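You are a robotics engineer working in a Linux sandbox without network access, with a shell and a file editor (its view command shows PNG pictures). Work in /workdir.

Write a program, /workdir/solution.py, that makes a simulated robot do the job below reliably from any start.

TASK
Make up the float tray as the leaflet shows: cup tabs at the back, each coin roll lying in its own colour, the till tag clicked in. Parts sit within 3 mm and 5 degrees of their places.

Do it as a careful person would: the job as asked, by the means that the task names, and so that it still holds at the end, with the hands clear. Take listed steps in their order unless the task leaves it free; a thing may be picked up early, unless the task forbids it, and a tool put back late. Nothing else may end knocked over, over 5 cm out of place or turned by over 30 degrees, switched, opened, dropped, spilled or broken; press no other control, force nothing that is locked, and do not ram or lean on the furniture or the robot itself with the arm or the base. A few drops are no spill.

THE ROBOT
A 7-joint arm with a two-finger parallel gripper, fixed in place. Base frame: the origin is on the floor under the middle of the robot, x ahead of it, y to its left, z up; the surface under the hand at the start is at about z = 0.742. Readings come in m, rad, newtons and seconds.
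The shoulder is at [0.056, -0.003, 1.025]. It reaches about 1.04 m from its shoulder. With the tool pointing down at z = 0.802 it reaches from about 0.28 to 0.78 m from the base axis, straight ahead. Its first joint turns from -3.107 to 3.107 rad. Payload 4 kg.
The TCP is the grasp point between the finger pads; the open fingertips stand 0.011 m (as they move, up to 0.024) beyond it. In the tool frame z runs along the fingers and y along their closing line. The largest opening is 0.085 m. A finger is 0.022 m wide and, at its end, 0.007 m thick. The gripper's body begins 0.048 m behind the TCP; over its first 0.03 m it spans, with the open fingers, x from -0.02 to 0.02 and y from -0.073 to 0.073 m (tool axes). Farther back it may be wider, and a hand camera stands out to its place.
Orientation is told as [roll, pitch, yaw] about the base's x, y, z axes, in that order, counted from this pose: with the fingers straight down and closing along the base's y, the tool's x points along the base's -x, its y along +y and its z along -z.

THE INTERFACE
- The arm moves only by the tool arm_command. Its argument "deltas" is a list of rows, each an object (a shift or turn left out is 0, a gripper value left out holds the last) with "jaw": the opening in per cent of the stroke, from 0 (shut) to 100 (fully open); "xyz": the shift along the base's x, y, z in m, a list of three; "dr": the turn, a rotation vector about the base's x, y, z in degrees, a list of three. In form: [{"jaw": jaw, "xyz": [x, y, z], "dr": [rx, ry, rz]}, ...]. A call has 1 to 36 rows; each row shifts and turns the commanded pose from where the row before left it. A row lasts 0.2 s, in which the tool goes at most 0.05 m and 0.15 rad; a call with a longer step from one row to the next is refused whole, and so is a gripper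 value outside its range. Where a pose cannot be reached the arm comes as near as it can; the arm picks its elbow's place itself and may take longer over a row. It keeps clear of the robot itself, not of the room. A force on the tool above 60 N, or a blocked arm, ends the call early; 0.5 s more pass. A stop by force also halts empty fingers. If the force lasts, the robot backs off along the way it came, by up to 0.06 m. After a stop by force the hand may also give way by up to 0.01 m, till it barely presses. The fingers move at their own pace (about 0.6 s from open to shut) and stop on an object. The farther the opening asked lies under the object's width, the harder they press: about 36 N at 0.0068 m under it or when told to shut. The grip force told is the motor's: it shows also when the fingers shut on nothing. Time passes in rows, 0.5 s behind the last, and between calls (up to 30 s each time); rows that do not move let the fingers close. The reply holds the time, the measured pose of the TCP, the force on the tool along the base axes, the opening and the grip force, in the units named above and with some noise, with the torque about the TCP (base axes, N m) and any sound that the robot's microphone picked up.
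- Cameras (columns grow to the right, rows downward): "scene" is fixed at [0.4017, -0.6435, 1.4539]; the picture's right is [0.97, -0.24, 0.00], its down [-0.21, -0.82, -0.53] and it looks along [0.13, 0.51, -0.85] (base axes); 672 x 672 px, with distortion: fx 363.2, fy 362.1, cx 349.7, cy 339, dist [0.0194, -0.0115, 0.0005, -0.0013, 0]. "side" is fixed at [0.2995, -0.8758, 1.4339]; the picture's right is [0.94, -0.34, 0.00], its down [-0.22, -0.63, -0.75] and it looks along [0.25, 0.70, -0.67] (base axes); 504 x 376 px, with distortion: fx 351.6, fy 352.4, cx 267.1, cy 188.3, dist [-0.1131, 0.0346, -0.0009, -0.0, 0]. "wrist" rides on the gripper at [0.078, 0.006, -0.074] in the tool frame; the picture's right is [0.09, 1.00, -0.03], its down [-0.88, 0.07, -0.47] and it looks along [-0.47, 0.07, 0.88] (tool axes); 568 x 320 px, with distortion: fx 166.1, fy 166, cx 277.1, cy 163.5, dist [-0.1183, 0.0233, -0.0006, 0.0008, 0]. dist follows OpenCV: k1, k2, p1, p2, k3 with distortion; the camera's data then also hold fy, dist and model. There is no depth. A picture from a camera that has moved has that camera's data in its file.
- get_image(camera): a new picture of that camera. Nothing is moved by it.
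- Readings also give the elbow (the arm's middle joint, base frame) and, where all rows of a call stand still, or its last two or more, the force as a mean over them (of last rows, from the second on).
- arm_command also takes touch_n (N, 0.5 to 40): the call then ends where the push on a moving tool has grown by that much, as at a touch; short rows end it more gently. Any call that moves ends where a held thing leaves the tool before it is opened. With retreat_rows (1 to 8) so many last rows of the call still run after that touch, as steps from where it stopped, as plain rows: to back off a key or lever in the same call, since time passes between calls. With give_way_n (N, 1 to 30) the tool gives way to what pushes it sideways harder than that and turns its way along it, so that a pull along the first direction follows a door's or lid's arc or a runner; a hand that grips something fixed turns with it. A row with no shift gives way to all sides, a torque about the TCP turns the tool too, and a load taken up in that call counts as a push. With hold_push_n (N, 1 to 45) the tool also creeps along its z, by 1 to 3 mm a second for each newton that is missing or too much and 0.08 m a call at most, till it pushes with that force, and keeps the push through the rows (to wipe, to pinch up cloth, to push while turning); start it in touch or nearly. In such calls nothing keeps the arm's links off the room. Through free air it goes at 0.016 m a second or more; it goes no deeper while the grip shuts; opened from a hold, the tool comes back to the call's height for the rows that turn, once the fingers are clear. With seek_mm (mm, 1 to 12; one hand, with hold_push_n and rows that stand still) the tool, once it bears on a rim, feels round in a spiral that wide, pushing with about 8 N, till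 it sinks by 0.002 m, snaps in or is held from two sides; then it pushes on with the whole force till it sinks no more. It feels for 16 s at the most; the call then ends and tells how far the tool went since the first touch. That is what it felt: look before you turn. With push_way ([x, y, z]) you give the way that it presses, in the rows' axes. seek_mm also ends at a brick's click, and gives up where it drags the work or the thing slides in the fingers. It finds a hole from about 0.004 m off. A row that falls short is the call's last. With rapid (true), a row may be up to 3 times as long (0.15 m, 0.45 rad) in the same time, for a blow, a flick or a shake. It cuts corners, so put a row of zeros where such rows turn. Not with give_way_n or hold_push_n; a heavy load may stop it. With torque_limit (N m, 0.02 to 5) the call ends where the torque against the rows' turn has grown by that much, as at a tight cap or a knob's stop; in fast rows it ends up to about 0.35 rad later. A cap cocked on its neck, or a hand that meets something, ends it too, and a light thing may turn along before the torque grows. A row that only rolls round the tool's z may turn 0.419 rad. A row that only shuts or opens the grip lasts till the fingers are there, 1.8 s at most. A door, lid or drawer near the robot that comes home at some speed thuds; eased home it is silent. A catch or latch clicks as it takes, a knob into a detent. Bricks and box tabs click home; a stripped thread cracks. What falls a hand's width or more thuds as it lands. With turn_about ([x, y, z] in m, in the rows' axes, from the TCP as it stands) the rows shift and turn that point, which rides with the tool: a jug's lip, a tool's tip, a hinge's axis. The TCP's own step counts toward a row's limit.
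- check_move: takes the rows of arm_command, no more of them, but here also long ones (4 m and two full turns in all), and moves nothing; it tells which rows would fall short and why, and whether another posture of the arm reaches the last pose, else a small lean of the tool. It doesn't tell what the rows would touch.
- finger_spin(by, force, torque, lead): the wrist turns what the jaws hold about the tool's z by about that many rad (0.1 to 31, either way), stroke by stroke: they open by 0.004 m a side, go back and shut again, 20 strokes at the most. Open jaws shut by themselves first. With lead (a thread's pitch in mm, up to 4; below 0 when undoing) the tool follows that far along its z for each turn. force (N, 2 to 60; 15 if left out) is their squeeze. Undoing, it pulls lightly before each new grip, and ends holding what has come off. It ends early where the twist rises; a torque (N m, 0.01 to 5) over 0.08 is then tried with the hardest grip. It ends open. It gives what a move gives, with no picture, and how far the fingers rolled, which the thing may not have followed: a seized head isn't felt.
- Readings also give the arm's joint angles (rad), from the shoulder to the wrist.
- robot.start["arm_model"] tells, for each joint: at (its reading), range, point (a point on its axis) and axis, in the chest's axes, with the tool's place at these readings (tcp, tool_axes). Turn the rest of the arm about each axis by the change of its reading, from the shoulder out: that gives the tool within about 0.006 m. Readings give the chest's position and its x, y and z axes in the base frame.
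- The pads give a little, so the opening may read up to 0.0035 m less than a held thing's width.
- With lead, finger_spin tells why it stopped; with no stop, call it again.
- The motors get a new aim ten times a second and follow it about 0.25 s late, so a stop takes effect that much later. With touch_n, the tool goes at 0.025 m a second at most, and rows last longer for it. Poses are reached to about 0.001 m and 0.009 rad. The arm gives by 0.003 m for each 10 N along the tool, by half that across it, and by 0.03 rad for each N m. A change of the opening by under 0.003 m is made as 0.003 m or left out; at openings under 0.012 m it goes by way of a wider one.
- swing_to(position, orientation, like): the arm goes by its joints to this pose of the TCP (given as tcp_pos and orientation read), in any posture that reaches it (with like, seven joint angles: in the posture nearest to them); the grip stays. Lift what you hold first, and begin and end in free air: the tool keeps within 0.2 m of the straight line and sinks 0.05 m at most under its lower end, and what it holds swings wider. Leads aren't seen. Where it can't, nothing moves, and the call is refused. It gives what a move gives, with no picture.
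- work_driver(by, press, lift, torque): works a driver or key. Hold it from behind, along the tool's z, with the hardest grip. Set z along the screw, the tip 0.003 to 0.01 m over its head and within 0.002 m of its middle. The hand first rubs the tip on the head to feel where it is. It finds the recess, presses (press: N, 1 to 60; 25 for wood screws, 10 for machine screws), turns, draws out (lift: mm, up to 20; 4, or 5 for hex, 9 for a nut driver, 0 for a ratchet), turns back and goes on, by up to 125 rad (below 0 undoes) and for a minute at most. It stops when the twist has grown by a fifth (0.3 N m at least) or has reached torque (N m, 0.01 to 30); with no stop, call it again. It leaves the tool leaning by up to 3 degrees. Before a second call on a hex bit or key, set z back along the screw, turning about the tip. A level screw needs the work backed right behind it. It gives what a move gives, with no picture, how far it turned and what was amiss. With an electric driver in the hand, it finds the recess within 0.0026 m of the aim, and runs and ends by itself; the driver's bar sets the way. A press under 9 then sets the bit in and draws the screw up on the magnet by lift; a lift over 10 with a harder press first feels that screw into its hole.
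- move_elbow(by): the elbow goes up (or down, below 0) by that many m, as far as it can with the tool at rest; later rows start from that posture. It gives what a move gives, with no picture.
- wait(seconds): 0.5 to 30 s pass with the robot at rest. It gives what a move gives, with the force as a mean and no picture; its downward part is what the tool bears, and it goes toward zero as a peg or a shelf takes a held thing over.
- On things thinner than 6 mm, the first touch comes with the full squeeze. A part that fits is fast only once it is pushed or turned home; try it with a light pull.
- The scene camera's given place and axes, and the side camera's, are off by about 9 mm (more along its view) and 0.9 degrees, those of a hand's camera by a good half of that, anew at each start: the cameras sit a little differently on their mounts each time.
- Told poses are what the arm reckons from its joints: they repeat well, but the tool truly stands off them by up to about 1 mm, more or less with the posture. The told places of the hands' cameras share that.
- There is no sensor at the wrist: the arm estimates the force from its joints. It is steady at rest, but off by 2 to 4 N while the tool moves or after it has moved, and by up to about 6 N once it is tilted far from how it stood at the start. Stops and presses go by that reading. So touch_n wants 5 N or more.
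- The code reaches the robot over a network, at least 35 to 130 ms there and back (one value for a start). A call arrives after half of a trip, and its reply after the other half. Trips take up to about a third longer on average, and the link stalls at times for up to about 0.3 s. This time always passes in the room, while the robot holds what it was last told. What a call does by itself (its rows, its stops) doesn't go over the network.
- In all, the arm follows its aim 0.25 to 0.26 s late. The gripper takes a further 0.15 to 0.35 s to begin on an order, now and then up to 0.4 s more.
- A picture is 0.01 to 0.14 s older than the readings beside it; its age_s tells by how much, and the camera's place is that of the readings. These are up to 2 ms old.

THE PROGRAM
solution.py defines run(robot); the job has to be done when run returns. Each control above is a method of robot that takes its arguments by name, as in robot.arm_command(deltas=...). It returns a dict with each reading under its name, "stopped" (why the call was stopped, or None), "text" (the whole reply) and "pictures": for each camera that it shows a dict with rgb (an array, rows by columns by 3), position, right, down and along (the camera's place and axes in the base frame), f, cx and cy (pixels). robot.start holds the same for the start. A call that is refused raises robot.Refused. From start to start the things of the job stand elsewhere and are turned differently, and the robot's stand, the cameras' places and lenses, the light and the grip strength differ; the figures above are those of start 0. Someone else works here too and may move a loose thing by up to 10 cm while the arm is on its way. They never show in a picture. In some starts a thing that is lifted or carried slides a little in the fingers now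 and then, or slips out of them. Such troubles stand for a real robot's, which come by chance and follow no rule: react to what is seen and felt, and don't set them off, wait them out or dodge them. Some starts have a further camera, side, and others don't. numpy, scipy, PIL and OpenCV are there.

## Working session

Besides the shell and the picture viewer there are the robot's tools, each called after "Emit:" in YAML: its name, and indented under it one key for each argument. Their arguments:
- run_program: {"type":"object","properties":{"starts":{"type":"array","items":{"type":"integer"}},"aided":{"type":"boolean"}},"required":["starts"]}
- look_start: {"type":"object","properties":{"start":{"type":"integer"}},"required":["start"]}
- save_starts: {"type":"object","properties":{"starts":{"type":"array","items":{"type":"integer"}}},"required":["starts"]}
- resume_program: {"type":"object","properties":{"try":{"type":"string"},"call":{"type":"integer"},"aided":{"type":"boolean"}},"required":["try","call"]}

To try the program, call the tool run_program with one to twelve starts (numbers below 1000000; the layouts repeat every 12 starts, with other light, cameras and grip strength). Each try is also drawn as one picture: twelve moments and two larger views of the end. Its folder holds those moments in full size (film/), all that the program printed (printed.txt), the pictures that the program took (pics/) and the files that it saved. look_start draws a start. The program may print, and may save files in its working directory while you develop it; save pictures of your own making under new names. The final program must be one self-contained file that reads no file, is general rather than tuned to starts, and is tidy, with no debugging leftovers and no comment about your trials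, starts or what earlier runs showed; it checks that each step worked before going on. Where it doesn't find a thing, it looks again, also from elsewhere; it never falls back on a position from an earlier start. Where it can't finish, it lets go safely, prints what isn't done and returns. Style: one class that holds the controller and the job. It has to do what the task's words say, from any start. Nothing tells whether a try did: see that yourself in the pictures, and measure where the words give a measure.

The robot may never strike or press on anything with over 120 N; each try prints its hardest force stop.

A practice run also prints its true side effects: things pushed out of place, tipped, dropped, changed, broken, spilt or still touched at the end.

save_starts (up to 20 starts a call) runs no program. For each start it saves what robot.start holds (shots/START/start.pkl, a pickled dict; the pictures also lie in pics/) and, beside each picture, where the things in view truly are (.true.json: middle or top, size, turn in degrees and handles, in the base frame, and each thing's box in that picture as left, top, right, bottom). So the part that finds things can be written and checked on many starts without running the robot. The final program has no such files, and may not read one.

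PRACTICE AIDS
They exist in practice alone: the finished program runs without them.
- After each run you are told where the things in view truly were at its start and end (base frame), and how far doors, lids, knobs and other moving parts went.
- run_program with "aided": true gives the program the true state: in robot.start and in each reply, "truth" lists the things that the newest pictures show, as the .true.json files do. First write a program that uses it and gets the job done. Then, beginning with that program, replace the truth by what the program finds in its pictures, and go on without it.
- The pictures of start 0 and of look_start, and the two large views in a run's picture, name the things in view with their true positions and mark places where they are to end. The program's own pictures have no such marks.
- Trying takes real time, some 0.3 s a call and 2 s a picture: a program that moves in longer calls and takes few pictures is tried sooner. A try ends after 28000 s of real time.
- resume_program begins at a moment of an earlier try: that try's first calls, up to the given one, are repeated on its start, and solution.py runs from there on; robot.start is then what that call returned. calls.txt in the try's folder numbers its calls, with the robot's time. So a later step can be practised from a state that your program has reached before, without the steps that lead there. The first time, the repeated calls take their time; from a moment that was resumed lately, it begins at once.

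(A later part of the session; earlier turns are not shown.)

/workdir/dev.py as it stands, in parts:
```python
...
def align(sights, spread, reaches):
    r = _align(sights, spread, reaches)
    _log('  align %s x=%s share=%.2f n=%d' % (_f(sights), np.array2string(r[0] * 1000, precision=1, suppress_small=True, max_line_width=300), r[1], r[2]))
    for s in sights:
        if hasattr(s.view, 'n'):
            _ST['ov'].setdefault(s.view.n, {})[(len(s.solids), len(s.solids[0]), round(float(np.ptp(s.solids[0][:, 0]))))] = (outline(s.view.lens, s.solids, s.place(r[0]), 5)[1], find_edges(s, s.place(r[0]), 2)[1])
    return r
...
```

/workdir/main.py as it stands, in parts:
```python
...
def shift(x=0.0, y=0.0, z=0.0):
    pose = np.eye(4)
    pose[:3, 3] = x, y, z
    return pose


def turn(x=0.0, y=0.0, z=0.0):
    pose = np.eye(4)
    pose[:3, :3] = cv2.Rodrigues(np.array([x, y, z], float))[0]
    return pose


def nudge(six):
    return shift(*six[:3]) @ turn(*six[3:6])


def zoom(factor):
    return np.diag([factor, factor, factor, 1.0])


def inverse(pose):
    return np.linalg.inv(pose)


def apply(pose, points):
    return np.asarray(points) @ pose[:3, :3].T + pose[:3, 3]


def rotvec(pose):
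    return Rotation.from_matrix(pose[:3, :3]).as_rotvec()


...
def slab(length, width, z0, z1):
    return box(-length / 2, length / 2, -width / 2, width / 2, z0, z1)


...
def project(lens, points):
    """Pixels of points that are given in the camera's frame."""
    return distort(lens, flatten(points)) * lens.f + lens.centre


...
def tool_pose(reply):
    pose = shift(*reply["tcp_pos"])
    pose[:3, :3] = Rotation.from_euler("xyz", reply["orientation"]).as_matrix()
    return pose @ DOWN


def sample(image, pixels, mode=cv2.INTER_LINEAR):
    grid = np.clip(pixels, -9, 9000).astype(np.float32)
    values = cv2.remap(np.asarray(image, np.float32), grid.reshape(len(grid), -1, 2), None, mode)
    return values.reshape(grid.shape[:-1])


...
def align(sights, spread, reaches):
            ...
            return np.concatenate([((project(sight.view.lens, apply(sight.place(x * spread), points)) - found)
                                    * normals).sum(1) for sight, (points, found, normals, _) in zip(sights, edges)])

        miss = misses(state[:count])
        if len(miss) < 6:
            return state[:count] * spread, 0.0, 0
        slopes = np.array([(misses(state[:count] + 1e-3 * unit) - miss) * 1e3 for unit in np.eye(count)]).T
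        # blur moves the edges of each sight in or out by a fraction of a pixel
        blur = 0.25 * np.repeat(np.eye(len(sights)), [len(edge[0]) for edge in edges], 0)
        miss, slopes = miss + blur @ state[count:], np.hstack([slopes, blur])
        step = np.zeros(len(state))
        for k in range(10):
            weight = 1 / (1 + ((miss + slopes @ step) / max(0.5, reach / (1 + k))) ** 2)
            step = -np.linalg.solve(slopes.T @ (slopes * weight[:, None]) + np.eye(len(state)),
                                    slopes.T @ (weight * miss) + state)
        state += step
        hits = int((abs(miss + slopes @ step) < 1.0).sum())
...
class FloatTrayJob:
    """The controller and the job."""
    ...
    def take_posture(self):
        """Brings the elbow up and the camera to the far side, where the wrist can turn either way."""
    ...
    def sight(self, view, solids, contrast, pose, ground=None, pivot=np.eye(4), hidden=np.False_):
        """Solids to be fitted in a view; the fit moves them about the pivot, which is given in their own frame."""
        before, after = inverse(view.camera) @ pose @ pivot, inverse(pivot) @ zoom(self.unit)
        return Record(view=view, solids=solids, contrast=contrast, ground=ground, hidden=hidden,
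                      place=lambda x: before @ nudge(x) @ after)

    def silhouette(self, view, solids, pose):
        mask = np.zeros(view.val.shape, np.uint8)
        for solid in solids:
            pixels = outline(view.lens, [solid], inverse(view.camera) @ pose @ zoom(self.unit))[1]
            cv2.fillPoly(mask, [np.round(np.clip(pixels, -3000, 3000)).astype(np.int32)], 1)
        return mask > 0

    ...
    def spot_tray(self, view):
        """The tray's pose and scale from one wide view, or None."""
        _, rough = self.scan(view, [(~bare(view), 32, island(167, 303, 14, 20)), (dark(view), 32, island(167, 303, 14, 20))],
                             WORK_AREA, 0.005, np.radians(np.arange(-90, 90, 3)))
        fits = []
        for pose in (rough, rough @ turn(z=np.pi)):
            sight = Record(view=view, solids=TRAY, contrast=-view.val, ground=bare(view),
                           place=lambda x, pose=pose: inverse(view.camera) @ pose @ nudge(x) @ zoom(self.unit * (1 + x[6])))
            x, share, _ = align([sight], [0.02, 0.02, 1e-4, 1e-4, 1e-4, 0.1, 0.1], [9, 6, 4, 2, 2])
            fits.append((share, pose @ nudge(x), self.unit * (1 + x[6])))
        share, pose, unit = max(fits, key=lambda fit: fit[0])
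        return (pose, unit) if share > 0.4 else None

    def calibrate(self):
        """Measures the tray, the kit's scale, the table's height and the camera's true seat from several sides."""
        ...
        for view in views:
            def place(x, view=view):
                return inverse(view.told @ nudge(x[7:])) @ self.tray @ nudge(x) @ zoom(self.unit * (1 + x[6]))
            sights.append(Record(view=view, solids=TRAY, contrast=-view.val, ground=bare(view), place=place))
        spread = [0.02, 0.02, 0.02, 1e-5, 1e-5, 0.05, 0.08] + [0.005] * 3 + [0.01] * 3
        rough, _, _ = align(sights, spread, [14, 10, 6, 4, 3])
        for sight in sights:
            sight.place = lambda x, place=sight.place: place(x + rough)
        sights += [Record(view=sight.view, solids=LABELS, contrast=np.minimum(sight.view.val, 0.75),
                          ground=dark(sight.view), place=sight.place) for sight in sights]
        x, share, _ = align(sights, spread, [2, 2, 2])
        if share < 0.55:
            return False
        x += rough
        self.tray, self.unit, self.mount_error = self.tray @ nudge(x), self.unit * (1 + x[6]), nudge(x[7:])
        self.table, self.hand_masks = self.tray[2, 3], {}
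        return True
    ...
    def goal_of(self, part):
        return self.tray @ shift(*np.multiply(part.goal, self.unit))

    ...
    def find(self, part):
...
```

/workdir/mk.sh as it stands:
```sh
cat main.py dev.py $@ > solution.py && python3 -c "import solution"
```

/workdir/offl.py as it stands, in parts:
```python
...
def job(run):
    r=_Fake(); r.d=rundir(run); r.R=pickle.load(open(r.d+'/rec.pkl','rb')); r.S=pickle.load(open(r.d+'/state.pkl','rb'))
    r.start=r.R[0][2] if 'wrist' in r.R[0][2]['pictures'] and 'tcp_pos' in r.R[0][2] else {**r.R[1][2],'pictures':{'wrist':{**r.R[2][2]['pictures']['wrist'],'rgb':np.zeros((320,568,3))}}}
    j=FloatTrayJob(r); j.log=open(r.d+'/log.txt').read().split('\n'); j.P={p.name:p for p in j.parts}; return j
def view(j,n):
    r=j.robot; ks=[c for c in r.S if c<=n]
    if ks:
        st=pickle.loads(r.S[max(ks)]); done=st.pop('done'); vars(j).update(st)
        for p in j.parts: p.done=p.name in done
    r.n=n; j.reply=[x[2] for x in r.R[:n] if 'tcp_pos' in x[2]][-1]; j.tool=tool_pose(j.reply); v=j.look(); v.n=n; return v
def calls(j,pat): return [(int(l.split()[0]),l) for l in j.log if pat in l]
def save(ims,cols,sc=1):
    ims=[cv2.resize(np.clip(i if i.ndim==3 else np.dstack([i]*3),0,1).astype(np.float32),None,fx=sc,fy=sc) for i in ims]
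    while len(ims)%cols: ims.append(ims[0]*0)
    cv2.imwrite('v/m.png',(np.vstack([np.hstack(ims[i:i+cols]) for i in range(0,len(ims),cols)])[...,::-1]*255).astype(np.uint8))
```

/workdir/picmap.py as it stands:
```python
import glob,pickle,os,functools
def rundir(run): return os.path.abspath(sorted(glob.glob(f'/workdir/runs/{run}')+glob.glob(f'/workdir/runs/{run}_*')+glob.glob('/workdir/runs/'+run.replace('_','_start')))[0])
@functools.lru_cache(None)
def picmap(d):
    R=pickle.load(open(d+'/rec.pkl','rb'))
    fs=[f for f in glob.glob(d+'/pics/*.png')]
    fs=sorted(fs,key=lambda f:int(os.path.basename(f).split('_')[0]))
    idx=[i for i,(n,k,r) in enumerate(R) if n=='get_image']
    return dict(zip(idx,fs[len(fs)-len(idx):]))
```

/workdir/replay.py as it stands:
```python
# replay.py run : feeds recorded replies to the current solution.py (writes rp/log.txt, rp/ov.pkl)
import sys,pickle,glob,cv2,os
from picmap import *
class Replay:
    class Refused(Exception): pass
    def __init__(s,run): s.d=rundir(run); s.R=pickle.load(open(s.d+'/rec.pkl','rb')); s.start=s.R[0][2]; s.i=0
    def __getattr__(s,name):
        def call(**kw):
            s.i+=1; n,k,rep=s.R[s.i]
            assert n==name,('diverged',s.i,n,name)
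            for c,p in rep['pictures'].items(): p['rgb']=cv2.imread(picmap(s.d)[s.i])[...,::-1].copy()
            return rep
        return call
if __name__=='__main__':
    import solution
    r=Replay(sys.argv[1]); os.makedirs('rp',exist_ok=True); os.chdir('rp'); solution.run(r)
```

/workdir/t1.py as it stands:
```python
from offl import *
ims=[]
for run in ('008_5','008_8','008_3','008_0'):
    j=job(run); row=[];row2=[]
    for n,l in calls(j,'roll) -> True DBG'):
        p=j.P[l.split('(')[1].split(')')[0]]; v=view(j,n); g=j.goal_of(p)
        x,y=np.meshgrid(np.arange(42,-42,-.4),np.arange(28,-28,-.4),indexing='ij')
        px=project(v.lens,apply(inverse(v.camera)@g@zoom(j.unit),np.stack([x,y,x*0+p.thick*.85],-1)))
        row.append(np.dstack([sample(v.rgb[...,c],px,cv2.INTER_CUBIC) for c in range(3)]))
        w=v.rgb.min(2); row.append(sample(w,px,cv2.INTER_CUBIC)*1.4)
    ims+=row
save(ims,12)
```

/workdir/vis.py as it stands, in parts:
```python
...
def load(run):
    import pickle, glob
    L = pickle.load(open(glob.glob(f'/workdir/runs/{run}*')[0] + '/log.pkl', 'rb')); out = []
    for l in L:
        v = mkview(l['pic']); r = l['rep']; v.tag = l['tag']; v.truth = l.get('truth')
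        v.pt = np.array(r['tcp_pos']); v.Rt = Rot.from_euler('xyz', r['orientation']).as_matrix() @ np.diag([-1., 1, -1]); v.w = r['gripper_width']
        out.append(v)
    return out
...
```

View /workdir/v/m.png

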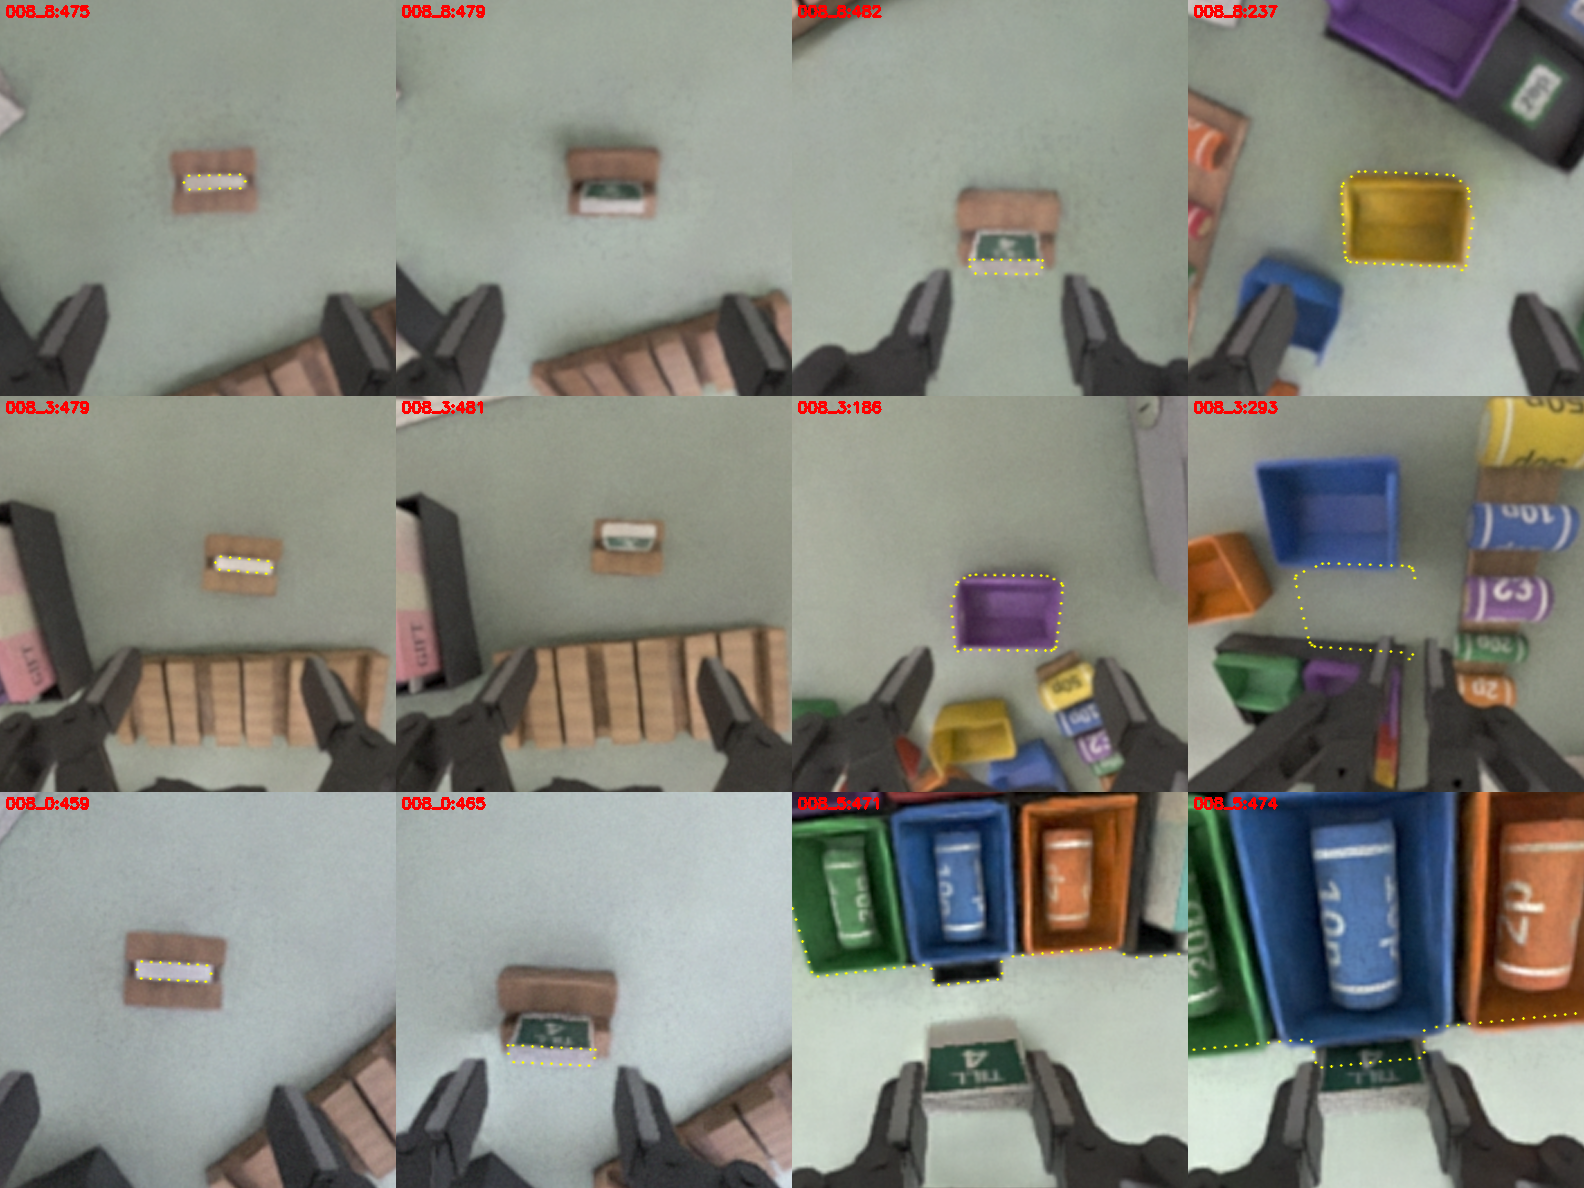

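```bash
cd /workdir && rm -f v/m.png; sh mk.sh; for r in 3 0; do python3 replay.py 008_$r; cp rp/state.pkl runs/008_start$r/; done; sed -i '2a import os\nif os.path.exists("v/m.png"): os.remove("v/m.png")' offl.py; python3 t1.py; nproc
```

```text
Not done: till tag
The float tray is made up.
2
```

View /workdir/v/m.png

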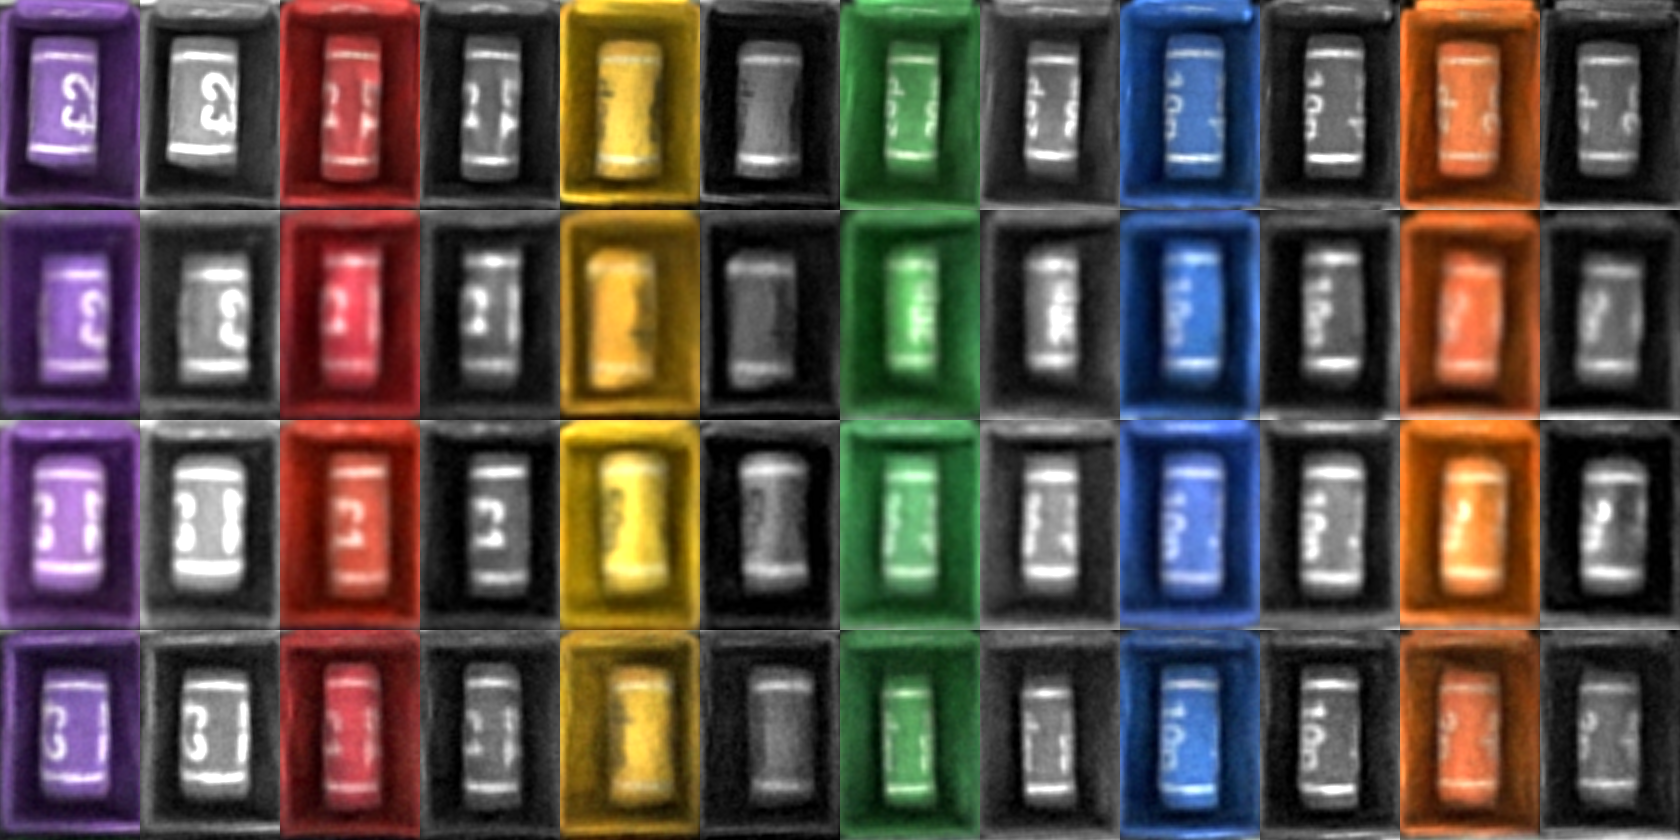

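```bash
cd /workdir && cat > t2.py <<'E'
from offl import *
import json,glob
TR={'008_5':[(611,50),(609,-21),(609,-86),(521,45),(522,-23),(522,-87)],'008_8':[(620,96),(622,41),(622,-13),(547,95),(548,37),(546,-19)],'008_3':[(611,137),(614,65),(620,1),(522,130),(526,63),(530,-5)],'008_0':[(640,-27),(617,-84),(592,-148),(561,7),(539,-53),(516,-112)]}
for run in TR:
    d=json.load(open(f'shots/{run[4:]}/pics/000_scene.true.json')); t=[t for t in (d if isinstance(d,list) else d['things']) if 'tray' in t['name']][0]
    j=job(run); print(run,t['size'],round(t['size'][0]/.303,4),t['foot_top_z'],calls(j,'CAL')[0][1][12:])
    o=''
    for (n,l),tr in zip(calls(j,'roll) -> True DBG'),TR[run]):
        p=j.P[l.split('(')[1].split(')')[0]]; v=view(j,n); g=j.goal_of(p)
        pale=v.rgb.min(2); core=j.silhouette(v,[slab(30,8,p.thick-1,p.thick)],g)
        c=np.minimum(pale/np.percentile(pale[core],30),1)
        x,sh,h=align([j.sight(v,p.solids,c,g)],[.006,.006,1e-4,1e-5,1e-5,.1],[8,5,3,2])
        P=g@nudge(x); o+=' [%.1f %.1f y%.1f s%.2f]'%(*(P[:2,3]*1000-tr),np.degrees(x[5]),sh)
    print(o)
ims=[]
for run,n in (('008_5',464),('008_8',482),('008_0',465),('008_5',471)):
    j=job(run); n=min(picmap(j.robot.d),key=lambda k:abs(k-n)); v=view(j,n)
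    import re
    l=[l for c,l in calls(j,'find(till') if c<=n][-1]; a=[float(x) for x in re.findall(r'-?\d+\.\d',l.split('->')[1])]
    P=shift(*np.array(a[:3])/1000)@turn(z=np.radians((a[5]+90)%180-90))
    if n==471: P=v.tool@inverse(tool_pose(j.robot.R[467][2]))@P
    z,y=np.meshgrid(np.arange(55,-15,-.2),np.arange(25,-25,-.2),indexing='ij')
    px=project(v.lens,apply(inverse(v.camera)@P@zoom(j.unit),np.stack([y*0+4,y,z],-1)))
    im=np.dstack([sample(v.rgb[...,c],px,cv2.INTER_CUBIC) for c in range(3)])*.8; im[25::50,::4]=(1,0,0); im[::4,25::50]=(1,0,0); ims.append(im)
save(ims,4,1.3)
E
python3 t2.py
```

```text
008_5 [0.327, 0.196, 0.049] 1.0792 [0.747, 0.795] CAL tray <567.1 -81.7 747.3|-0.0 -0.0 0.4> unit 1.0725 mount <1.3 -0.9 0.3|-0.1 -0.2 0.2> f 192
 [0.5 0.1 y-1.2 s0.89] [-0.2 0.5 y-1.6 s0.79] [0.2 -0.3 y-0.8 s0.81] [-0.4 0.3 y-1.5 s0.72] [-0.0 0.6 y0.1 s0.79] [0.1 0.2 y0.1 s0.78]
008_8 [0.281, 0.169, 0.042] 0.9274 [0.74, 0.781] CAL tray <586.3 -13.6 741.0|0.0 -0.0 1.3> unit 0.9147 mount <-0.5 2.5 -2.9|0.3 -0.3 -0.0> f 172
 [-1.1 -0.6 y-1.0 s0.77] [-2.3 -0.9 y-1.4 s0.62] [-1.1 -0.6 y-1.4 s0.58] [-4.5 0.4 y0.1 s0.53] [-3.5 0.6 y-0.3 s0.59] [0.1 0.4 y-3.2 s0.52]
008_3 [0.325, 0.195, 0.048] 1.0726 [0.749, 0.798] CAL tray <573.5 5.6 749.7|0.0 -0.0 3.8> unit 1.0722 mount <1.0 -3.9 -2.4|-0.7 -0.3 0.3> f 122
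 [-0.2 -1.1 y-1.1 s0.55] [0.5 -0.4 y-0.7 s0.77] [-0.1 0.1 y1.3 s0.71] [2.6 -0.8 y-0.1 s0.81] [0.8 -0.9 y-0.2 s0.65] [0.6 -0.1 y-1.8 s0.72]
008_0 [0.311, 0.187, 0.046] 1.0264 [0.742, 0.788] CAL tray <557.4 -122.8 741.7|0.0 0.0 -21.4> unit 1.0153 mount <-0.1 3.5 7.2|-0.4 -0.1 0.8> f 166
 [0.2 0.2 y-0.7 s0.77] [0.1 -0.2 y-0.1 s0.74] [0.5 1.1 y0.5 s0.71] [-4.3 2.0 y1.8 s0.66] [-0.9 0.2 y-1.0 s0.79] [-0.4 -0.5 y-0.6 s0.67]
```

View /workdir/v/m.png

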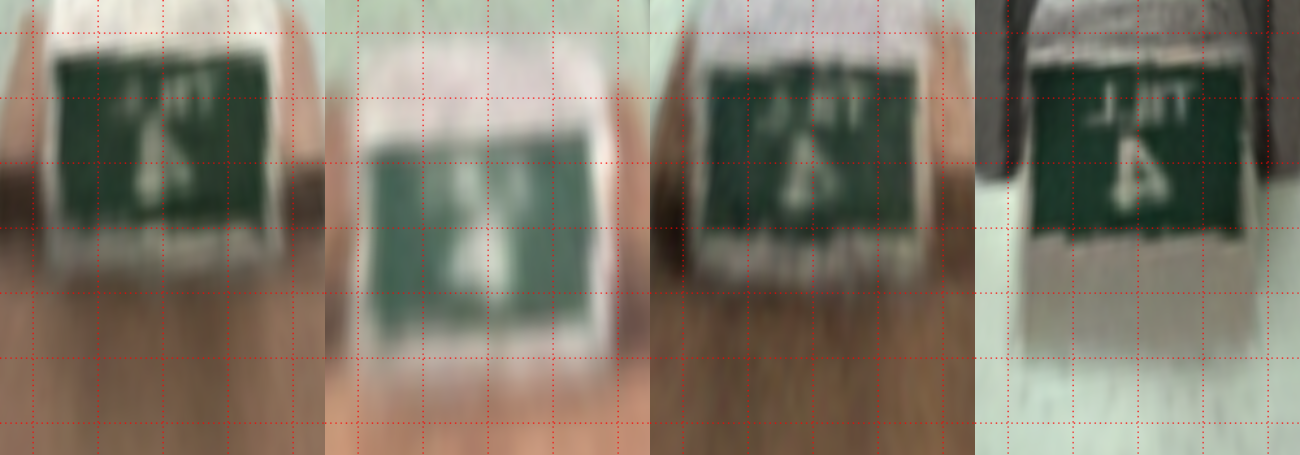

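```bash
cd /workdir && cat > t3.py <<'E'
import sys,json,numpy as np,types
from replay import Replay
src=open('main.py').read()
def variant(g,b):
    s=src.replace("contrast=-view.val,","contrast=-view.val**%g,"%g).replace("np.minimum(sight.view.val, 0.75)","np.minimum(sight.view.val, CL)**%g"%g).replace("blur = 0.25 *","blur = %g *"%b)
    m=types.ModuleType('m'); exec(s,m.__dict__); return m
for g,b,cl in [(1,.25,.75),(2.2,.25,.75),(2.2,.25,9),(2.2,1,9),(1,1,9)]:
    m=variant(g,b); m.CL=cl; print(g,b,cl)
    for run in ['008_5','008_8','008_3','008_0']:
        d=json.load(open(f'shots/{run[4:]}/pics/000_scene.true.json')); t=[t for t in (d if isinstance(d,list) else d['things']) if 'tray' in t['name']][0]
        j=m.FloatTrayJob(Replay(run)); j.take_posture(); al=m.align; R=[]
        m.align=lambda *a:(R.append(al(*a)),R[-1])[1]
        j.calibrate(); m.align=al
        print('  ',run,'scale err %.2f%% z err %.1f'%((j.unit*1000/(t['size'][0]/.303)-1)*100,(j.table-t['foot_top_z'][0])*1000),np.round(j.mount_error[:3,3]*1000,1),np.round(np.degrees(m.rotvec(j.mount_error)),2),'share %.2f'%R[-1][1])
E
python3 t3.py; grep -E "till|v47[59]|v482" runs/008_start8/log.txt | head -12 | cut -c1-170
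```

```text
1 0.25 0.75
   008_5 scale err -0.62% z err 0.3 [ 1.3 -0.9  0.3] [-0.13 -0.21  0.22] share 0.65
   008_8 scale err -1.37% z err 1.0 [-0.5  2.5 -2.9] [ 0.31 -0.31 -0.04] share 0.64
   008_3 scale err -0.04% z err 0.7 [ 1.  -3.9 -2.4] [-0.67 -0.29  0.3 ] share 0.63
   008_0 scale err -1.09% z err -0.3 [-0.1  3.5  7.2] [-0.38 -0.07  0.78] share 0.63
2.2 0.25 0.75
   008_5 scale err -0.47% z err 0.2 [ 0.9 -0.8  0.5] [-0.07 -0.12  0.19] share 0.59
   008_8 scale err -0.84% z err 1.2 [-0.9  2.3 -3.2] [ 0.31 -0.24  0.03] share 0.62
   008_3 scale err -0.02% z err 1.7 [ 1.  -3.6 -2.5] [-0.61 -0.29  0.48] share 0.66
   008_0 scale err -0.58% z err -0.1 [-0.7  3.8  6.6] [-0.29  0.08  0.79] share 0.56
2.2 0.25 9
   008_5 scale err 1.57% z err -5.0 [0. 0. 0.] [0. 0. 0.] share 0.52
   008_8 scale err -1.69% z err 2.0 [0. 0. 0.] [0. 0. 0.] share 0.42
   008_3 scale err 1.58% z err -7.0 [0. 0. 0.] [0. 0. 0.] share 0.45
   008_0 scale err 0.93% z err 0.0 [0. 0. 0.] [0. 0. 0.] share 0.49
2.2 1 9
   008_5 scale err 1.55% z err -5.0 [0. 0. 0.] [0. 0. 0.] share 0.53
   008_8 scale err -2.41% z err 2.0 [0. 0. 0.] [0. 0. 0.] share 0.42
   008_3 scale err 1.43% z err -7.0 [0. 0. 0.] [0. 0. 0.] share 0.46
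   008_0 scale err -0.01% z err 0.0 [0. 0. 0.] [0. 0. 0.] share 0.49
1 1 9
   008_5 scale err -0.51% z err 0.2 [ 1.2 -1.   0.5] [-0.14 -0.2   0.21] share 0.60
   008_8 scale err -2.81% z err 2.0 [0. 0. 0.] [0. 0. 0.] share 0.51
   008_3 scale err 1.15% z err -7.0 [0. 0. 0.] [0. 0. 0.] share 0.51
   008_0 scale err -0.74% z err -0.2 [-0.4  3.5  6.8] [-0.38  0.03  0.69] share 0.59
 473  755.9   best_guess(till tag) -> [[0.8858 <636.0 -351.0 741.0|0.0 0.0 -30.0>] [0.8723 <714.0 429.0 741.0|0.0 0.0 0.0>] [0.6215 <714.0 225.0 741.0|0.0 0.0 0.0>] [0.45
 475  760.3       align [v475] x=[ -0.3  -0.2   0.    0.   -0.  -15.2] share=0.80 n=24
 475  760.3    refine(till tag [v475] <636.5 -349.0 748.3|0.0 0.0 -26.0>) -> [<636.1 -349.1 748.3|0.0 -0.0 -26.9> 0.8] DBG 0.937
 479  764.6    tell_front(till tag <636.1 -349.1 748.3|0.0 -0.0 -26.9> v475) -> [<636.1 -349.1 748.3|-0.0 0.0 153.1> [v475]] 
 479  764.6   inspect(till tag <636.0 -351.0 741.0|0.0 0.0 -30.0>) -> [<636.1 -349.1 748.3|-0.0 0.0 153.1> [v475]] 
 479  764.6  find(till tag) -> [<636.1 -349.1 748.3|-0.0 0.0 153.1> [v475]] 
 482  772.1      align [v482] x=[ 0.5 -0.8  0.   0.   0.  37.8] share=0.38 n=9
 482  772.1   refine(till tag [v482] <636.1 -349.1 748.3|-0.0 0.0 153.1> [3 2]) -> [<636.0 -348.1 748.3|0.0 0.0 155.3> 0] 
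 482  772.1  pick(till tag <636.1 -349.1 748.3|-0.0 0.0 153.1> [v475]) -> None 
 482  772.1   best_guess(till tag) -> [[0.8858 <636.0 -351.0 741.0|0.0 0.0 -30.0>] [0.8723 <714.0 429.0 741.0|0.0 0.0 0.0>] [0.6215 <714.0 225.0 741.0|0.0 0.0 0.0>] [0.45
 485  781.7    refine(till tag [v485] <636.5 -349.0 748.3|0.0 0.0 -26.0>) -> [<636.0 -348.7 748.3|0.0 -0.0 -27.2> 0.8333] DBG 0.9441
 489  786.2    tell_front(till tag <636.0 -348.7 748.3|0.0 -0.0 -27.2> v485) -> [<636.0 -348.7 748.3|-0.0 0.0 152.8> [v485]] 
```

```bash
cd /workdir && awk '$1>=140 && $1<=153' runs/008_start5/log.txt | grep -v align | cut -c1-150;  awk '$1>=107 && $1<=114' runs/008_start5/log.txt | grep -E "arm_c|refine" | cut -c1-150; CROP=170,0,390,300 python3 mo.py 4 1.8 008_5:146,149,153,171 008_0:128,132,136,175
```

```text
 141  236.5   * arm_c [7] p=[0.4981, -0.5502, 0.8413] F=[-0.3, 0.9, 2.1] w=0.0285 g=0.1 
 142  237.9   * arm_c [] p=[0.498, -0.5502, 0.8425] F=[0.6, 1.0, 1.9] w=0.0152 g=94.8 !! mean force: [0.4, 0.98, 1.8]
 142  237.9  pick(violet bundle <498.0 -550.3 755.7|-0.0 -0.0 13.7> [v136]) -> <0.0 -0.0 87.1|-0.0 -0.2 180.0> 
 146  244.1   check_hold(violet bundle v146 <0.0 -0.0 87.1|-0.0 -0.2 180.0>) -> <1.4 0.6 87.3|-0.1 -0.7 -179.8> 
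 146  244.1   follow_tray(v146 arr) -> True 
 148  251.8   * arm_c [7] p=[0.5682, -0.1962, 0.8403] F=[-0.4, -1.0, 0.8] w=0.0152 g=94.4 
 149  251.8   follow_tray(v149 arr) -> True DBG 0.0005884
 150  253.2   * arm_c [] p=[0.5682, -0.1961, 0.8404] F=[-0.4, -1.0, 0.9] w=0.0192 g=0.1 !! mean force: [-0.39, -1.0, 0.87]
 151  254.9  place(violet bundle <0.0 -0.0 87.1|-0.0 -0.2 180.0>) -> True 
 153  256.9   follow_tray(v153 arr) -> True 
 153  256.9   refine(violet bundle [v153] <568.5 -198.1 752.4|0.0 0.0 0.4>) -> [<568.1 -195.4 752.4|0.0 0.0 0.4> 0.5973] 
 153  256.9  seated(violet bundle) -> True DBG [<-0.4 2.7 -0.1|-0.0 -0.0 0.1> 0.5973]
 153  256.9 fit(violet bundle) -> True 
 153  256.9   best_guess(pink bundle) -> [[0.8341 <462.0 -402.0 747.3|0.0 0.0 12.0>] [0.7333 <465.0 -396.0 747.3|0.0 0.0 18.0>] [0.02279 <636.0 -15.0 
 109  187.0   * arm_c [7] p=[0.5683, -0.1346, 0.8337] F=[0.7, 0.3, 0.8] w=0.0152 g=94.6 
 111  188.3   * arm_c [] p=[0.5684, -0.1347, 0.8339] F=[0.7, 0.3, 0.9] w=0.0192 g=0.1 !! mean force: [0.68, 0.28, 0.87]
 114  192.3   refine(teal bundle [v114] <567.9 -136.0 752.4|-0.0 -0.0 0.3>) -> [<567.9 -134.6 752.5|-0.0 -0.0 0.6> 0.5643] 
```

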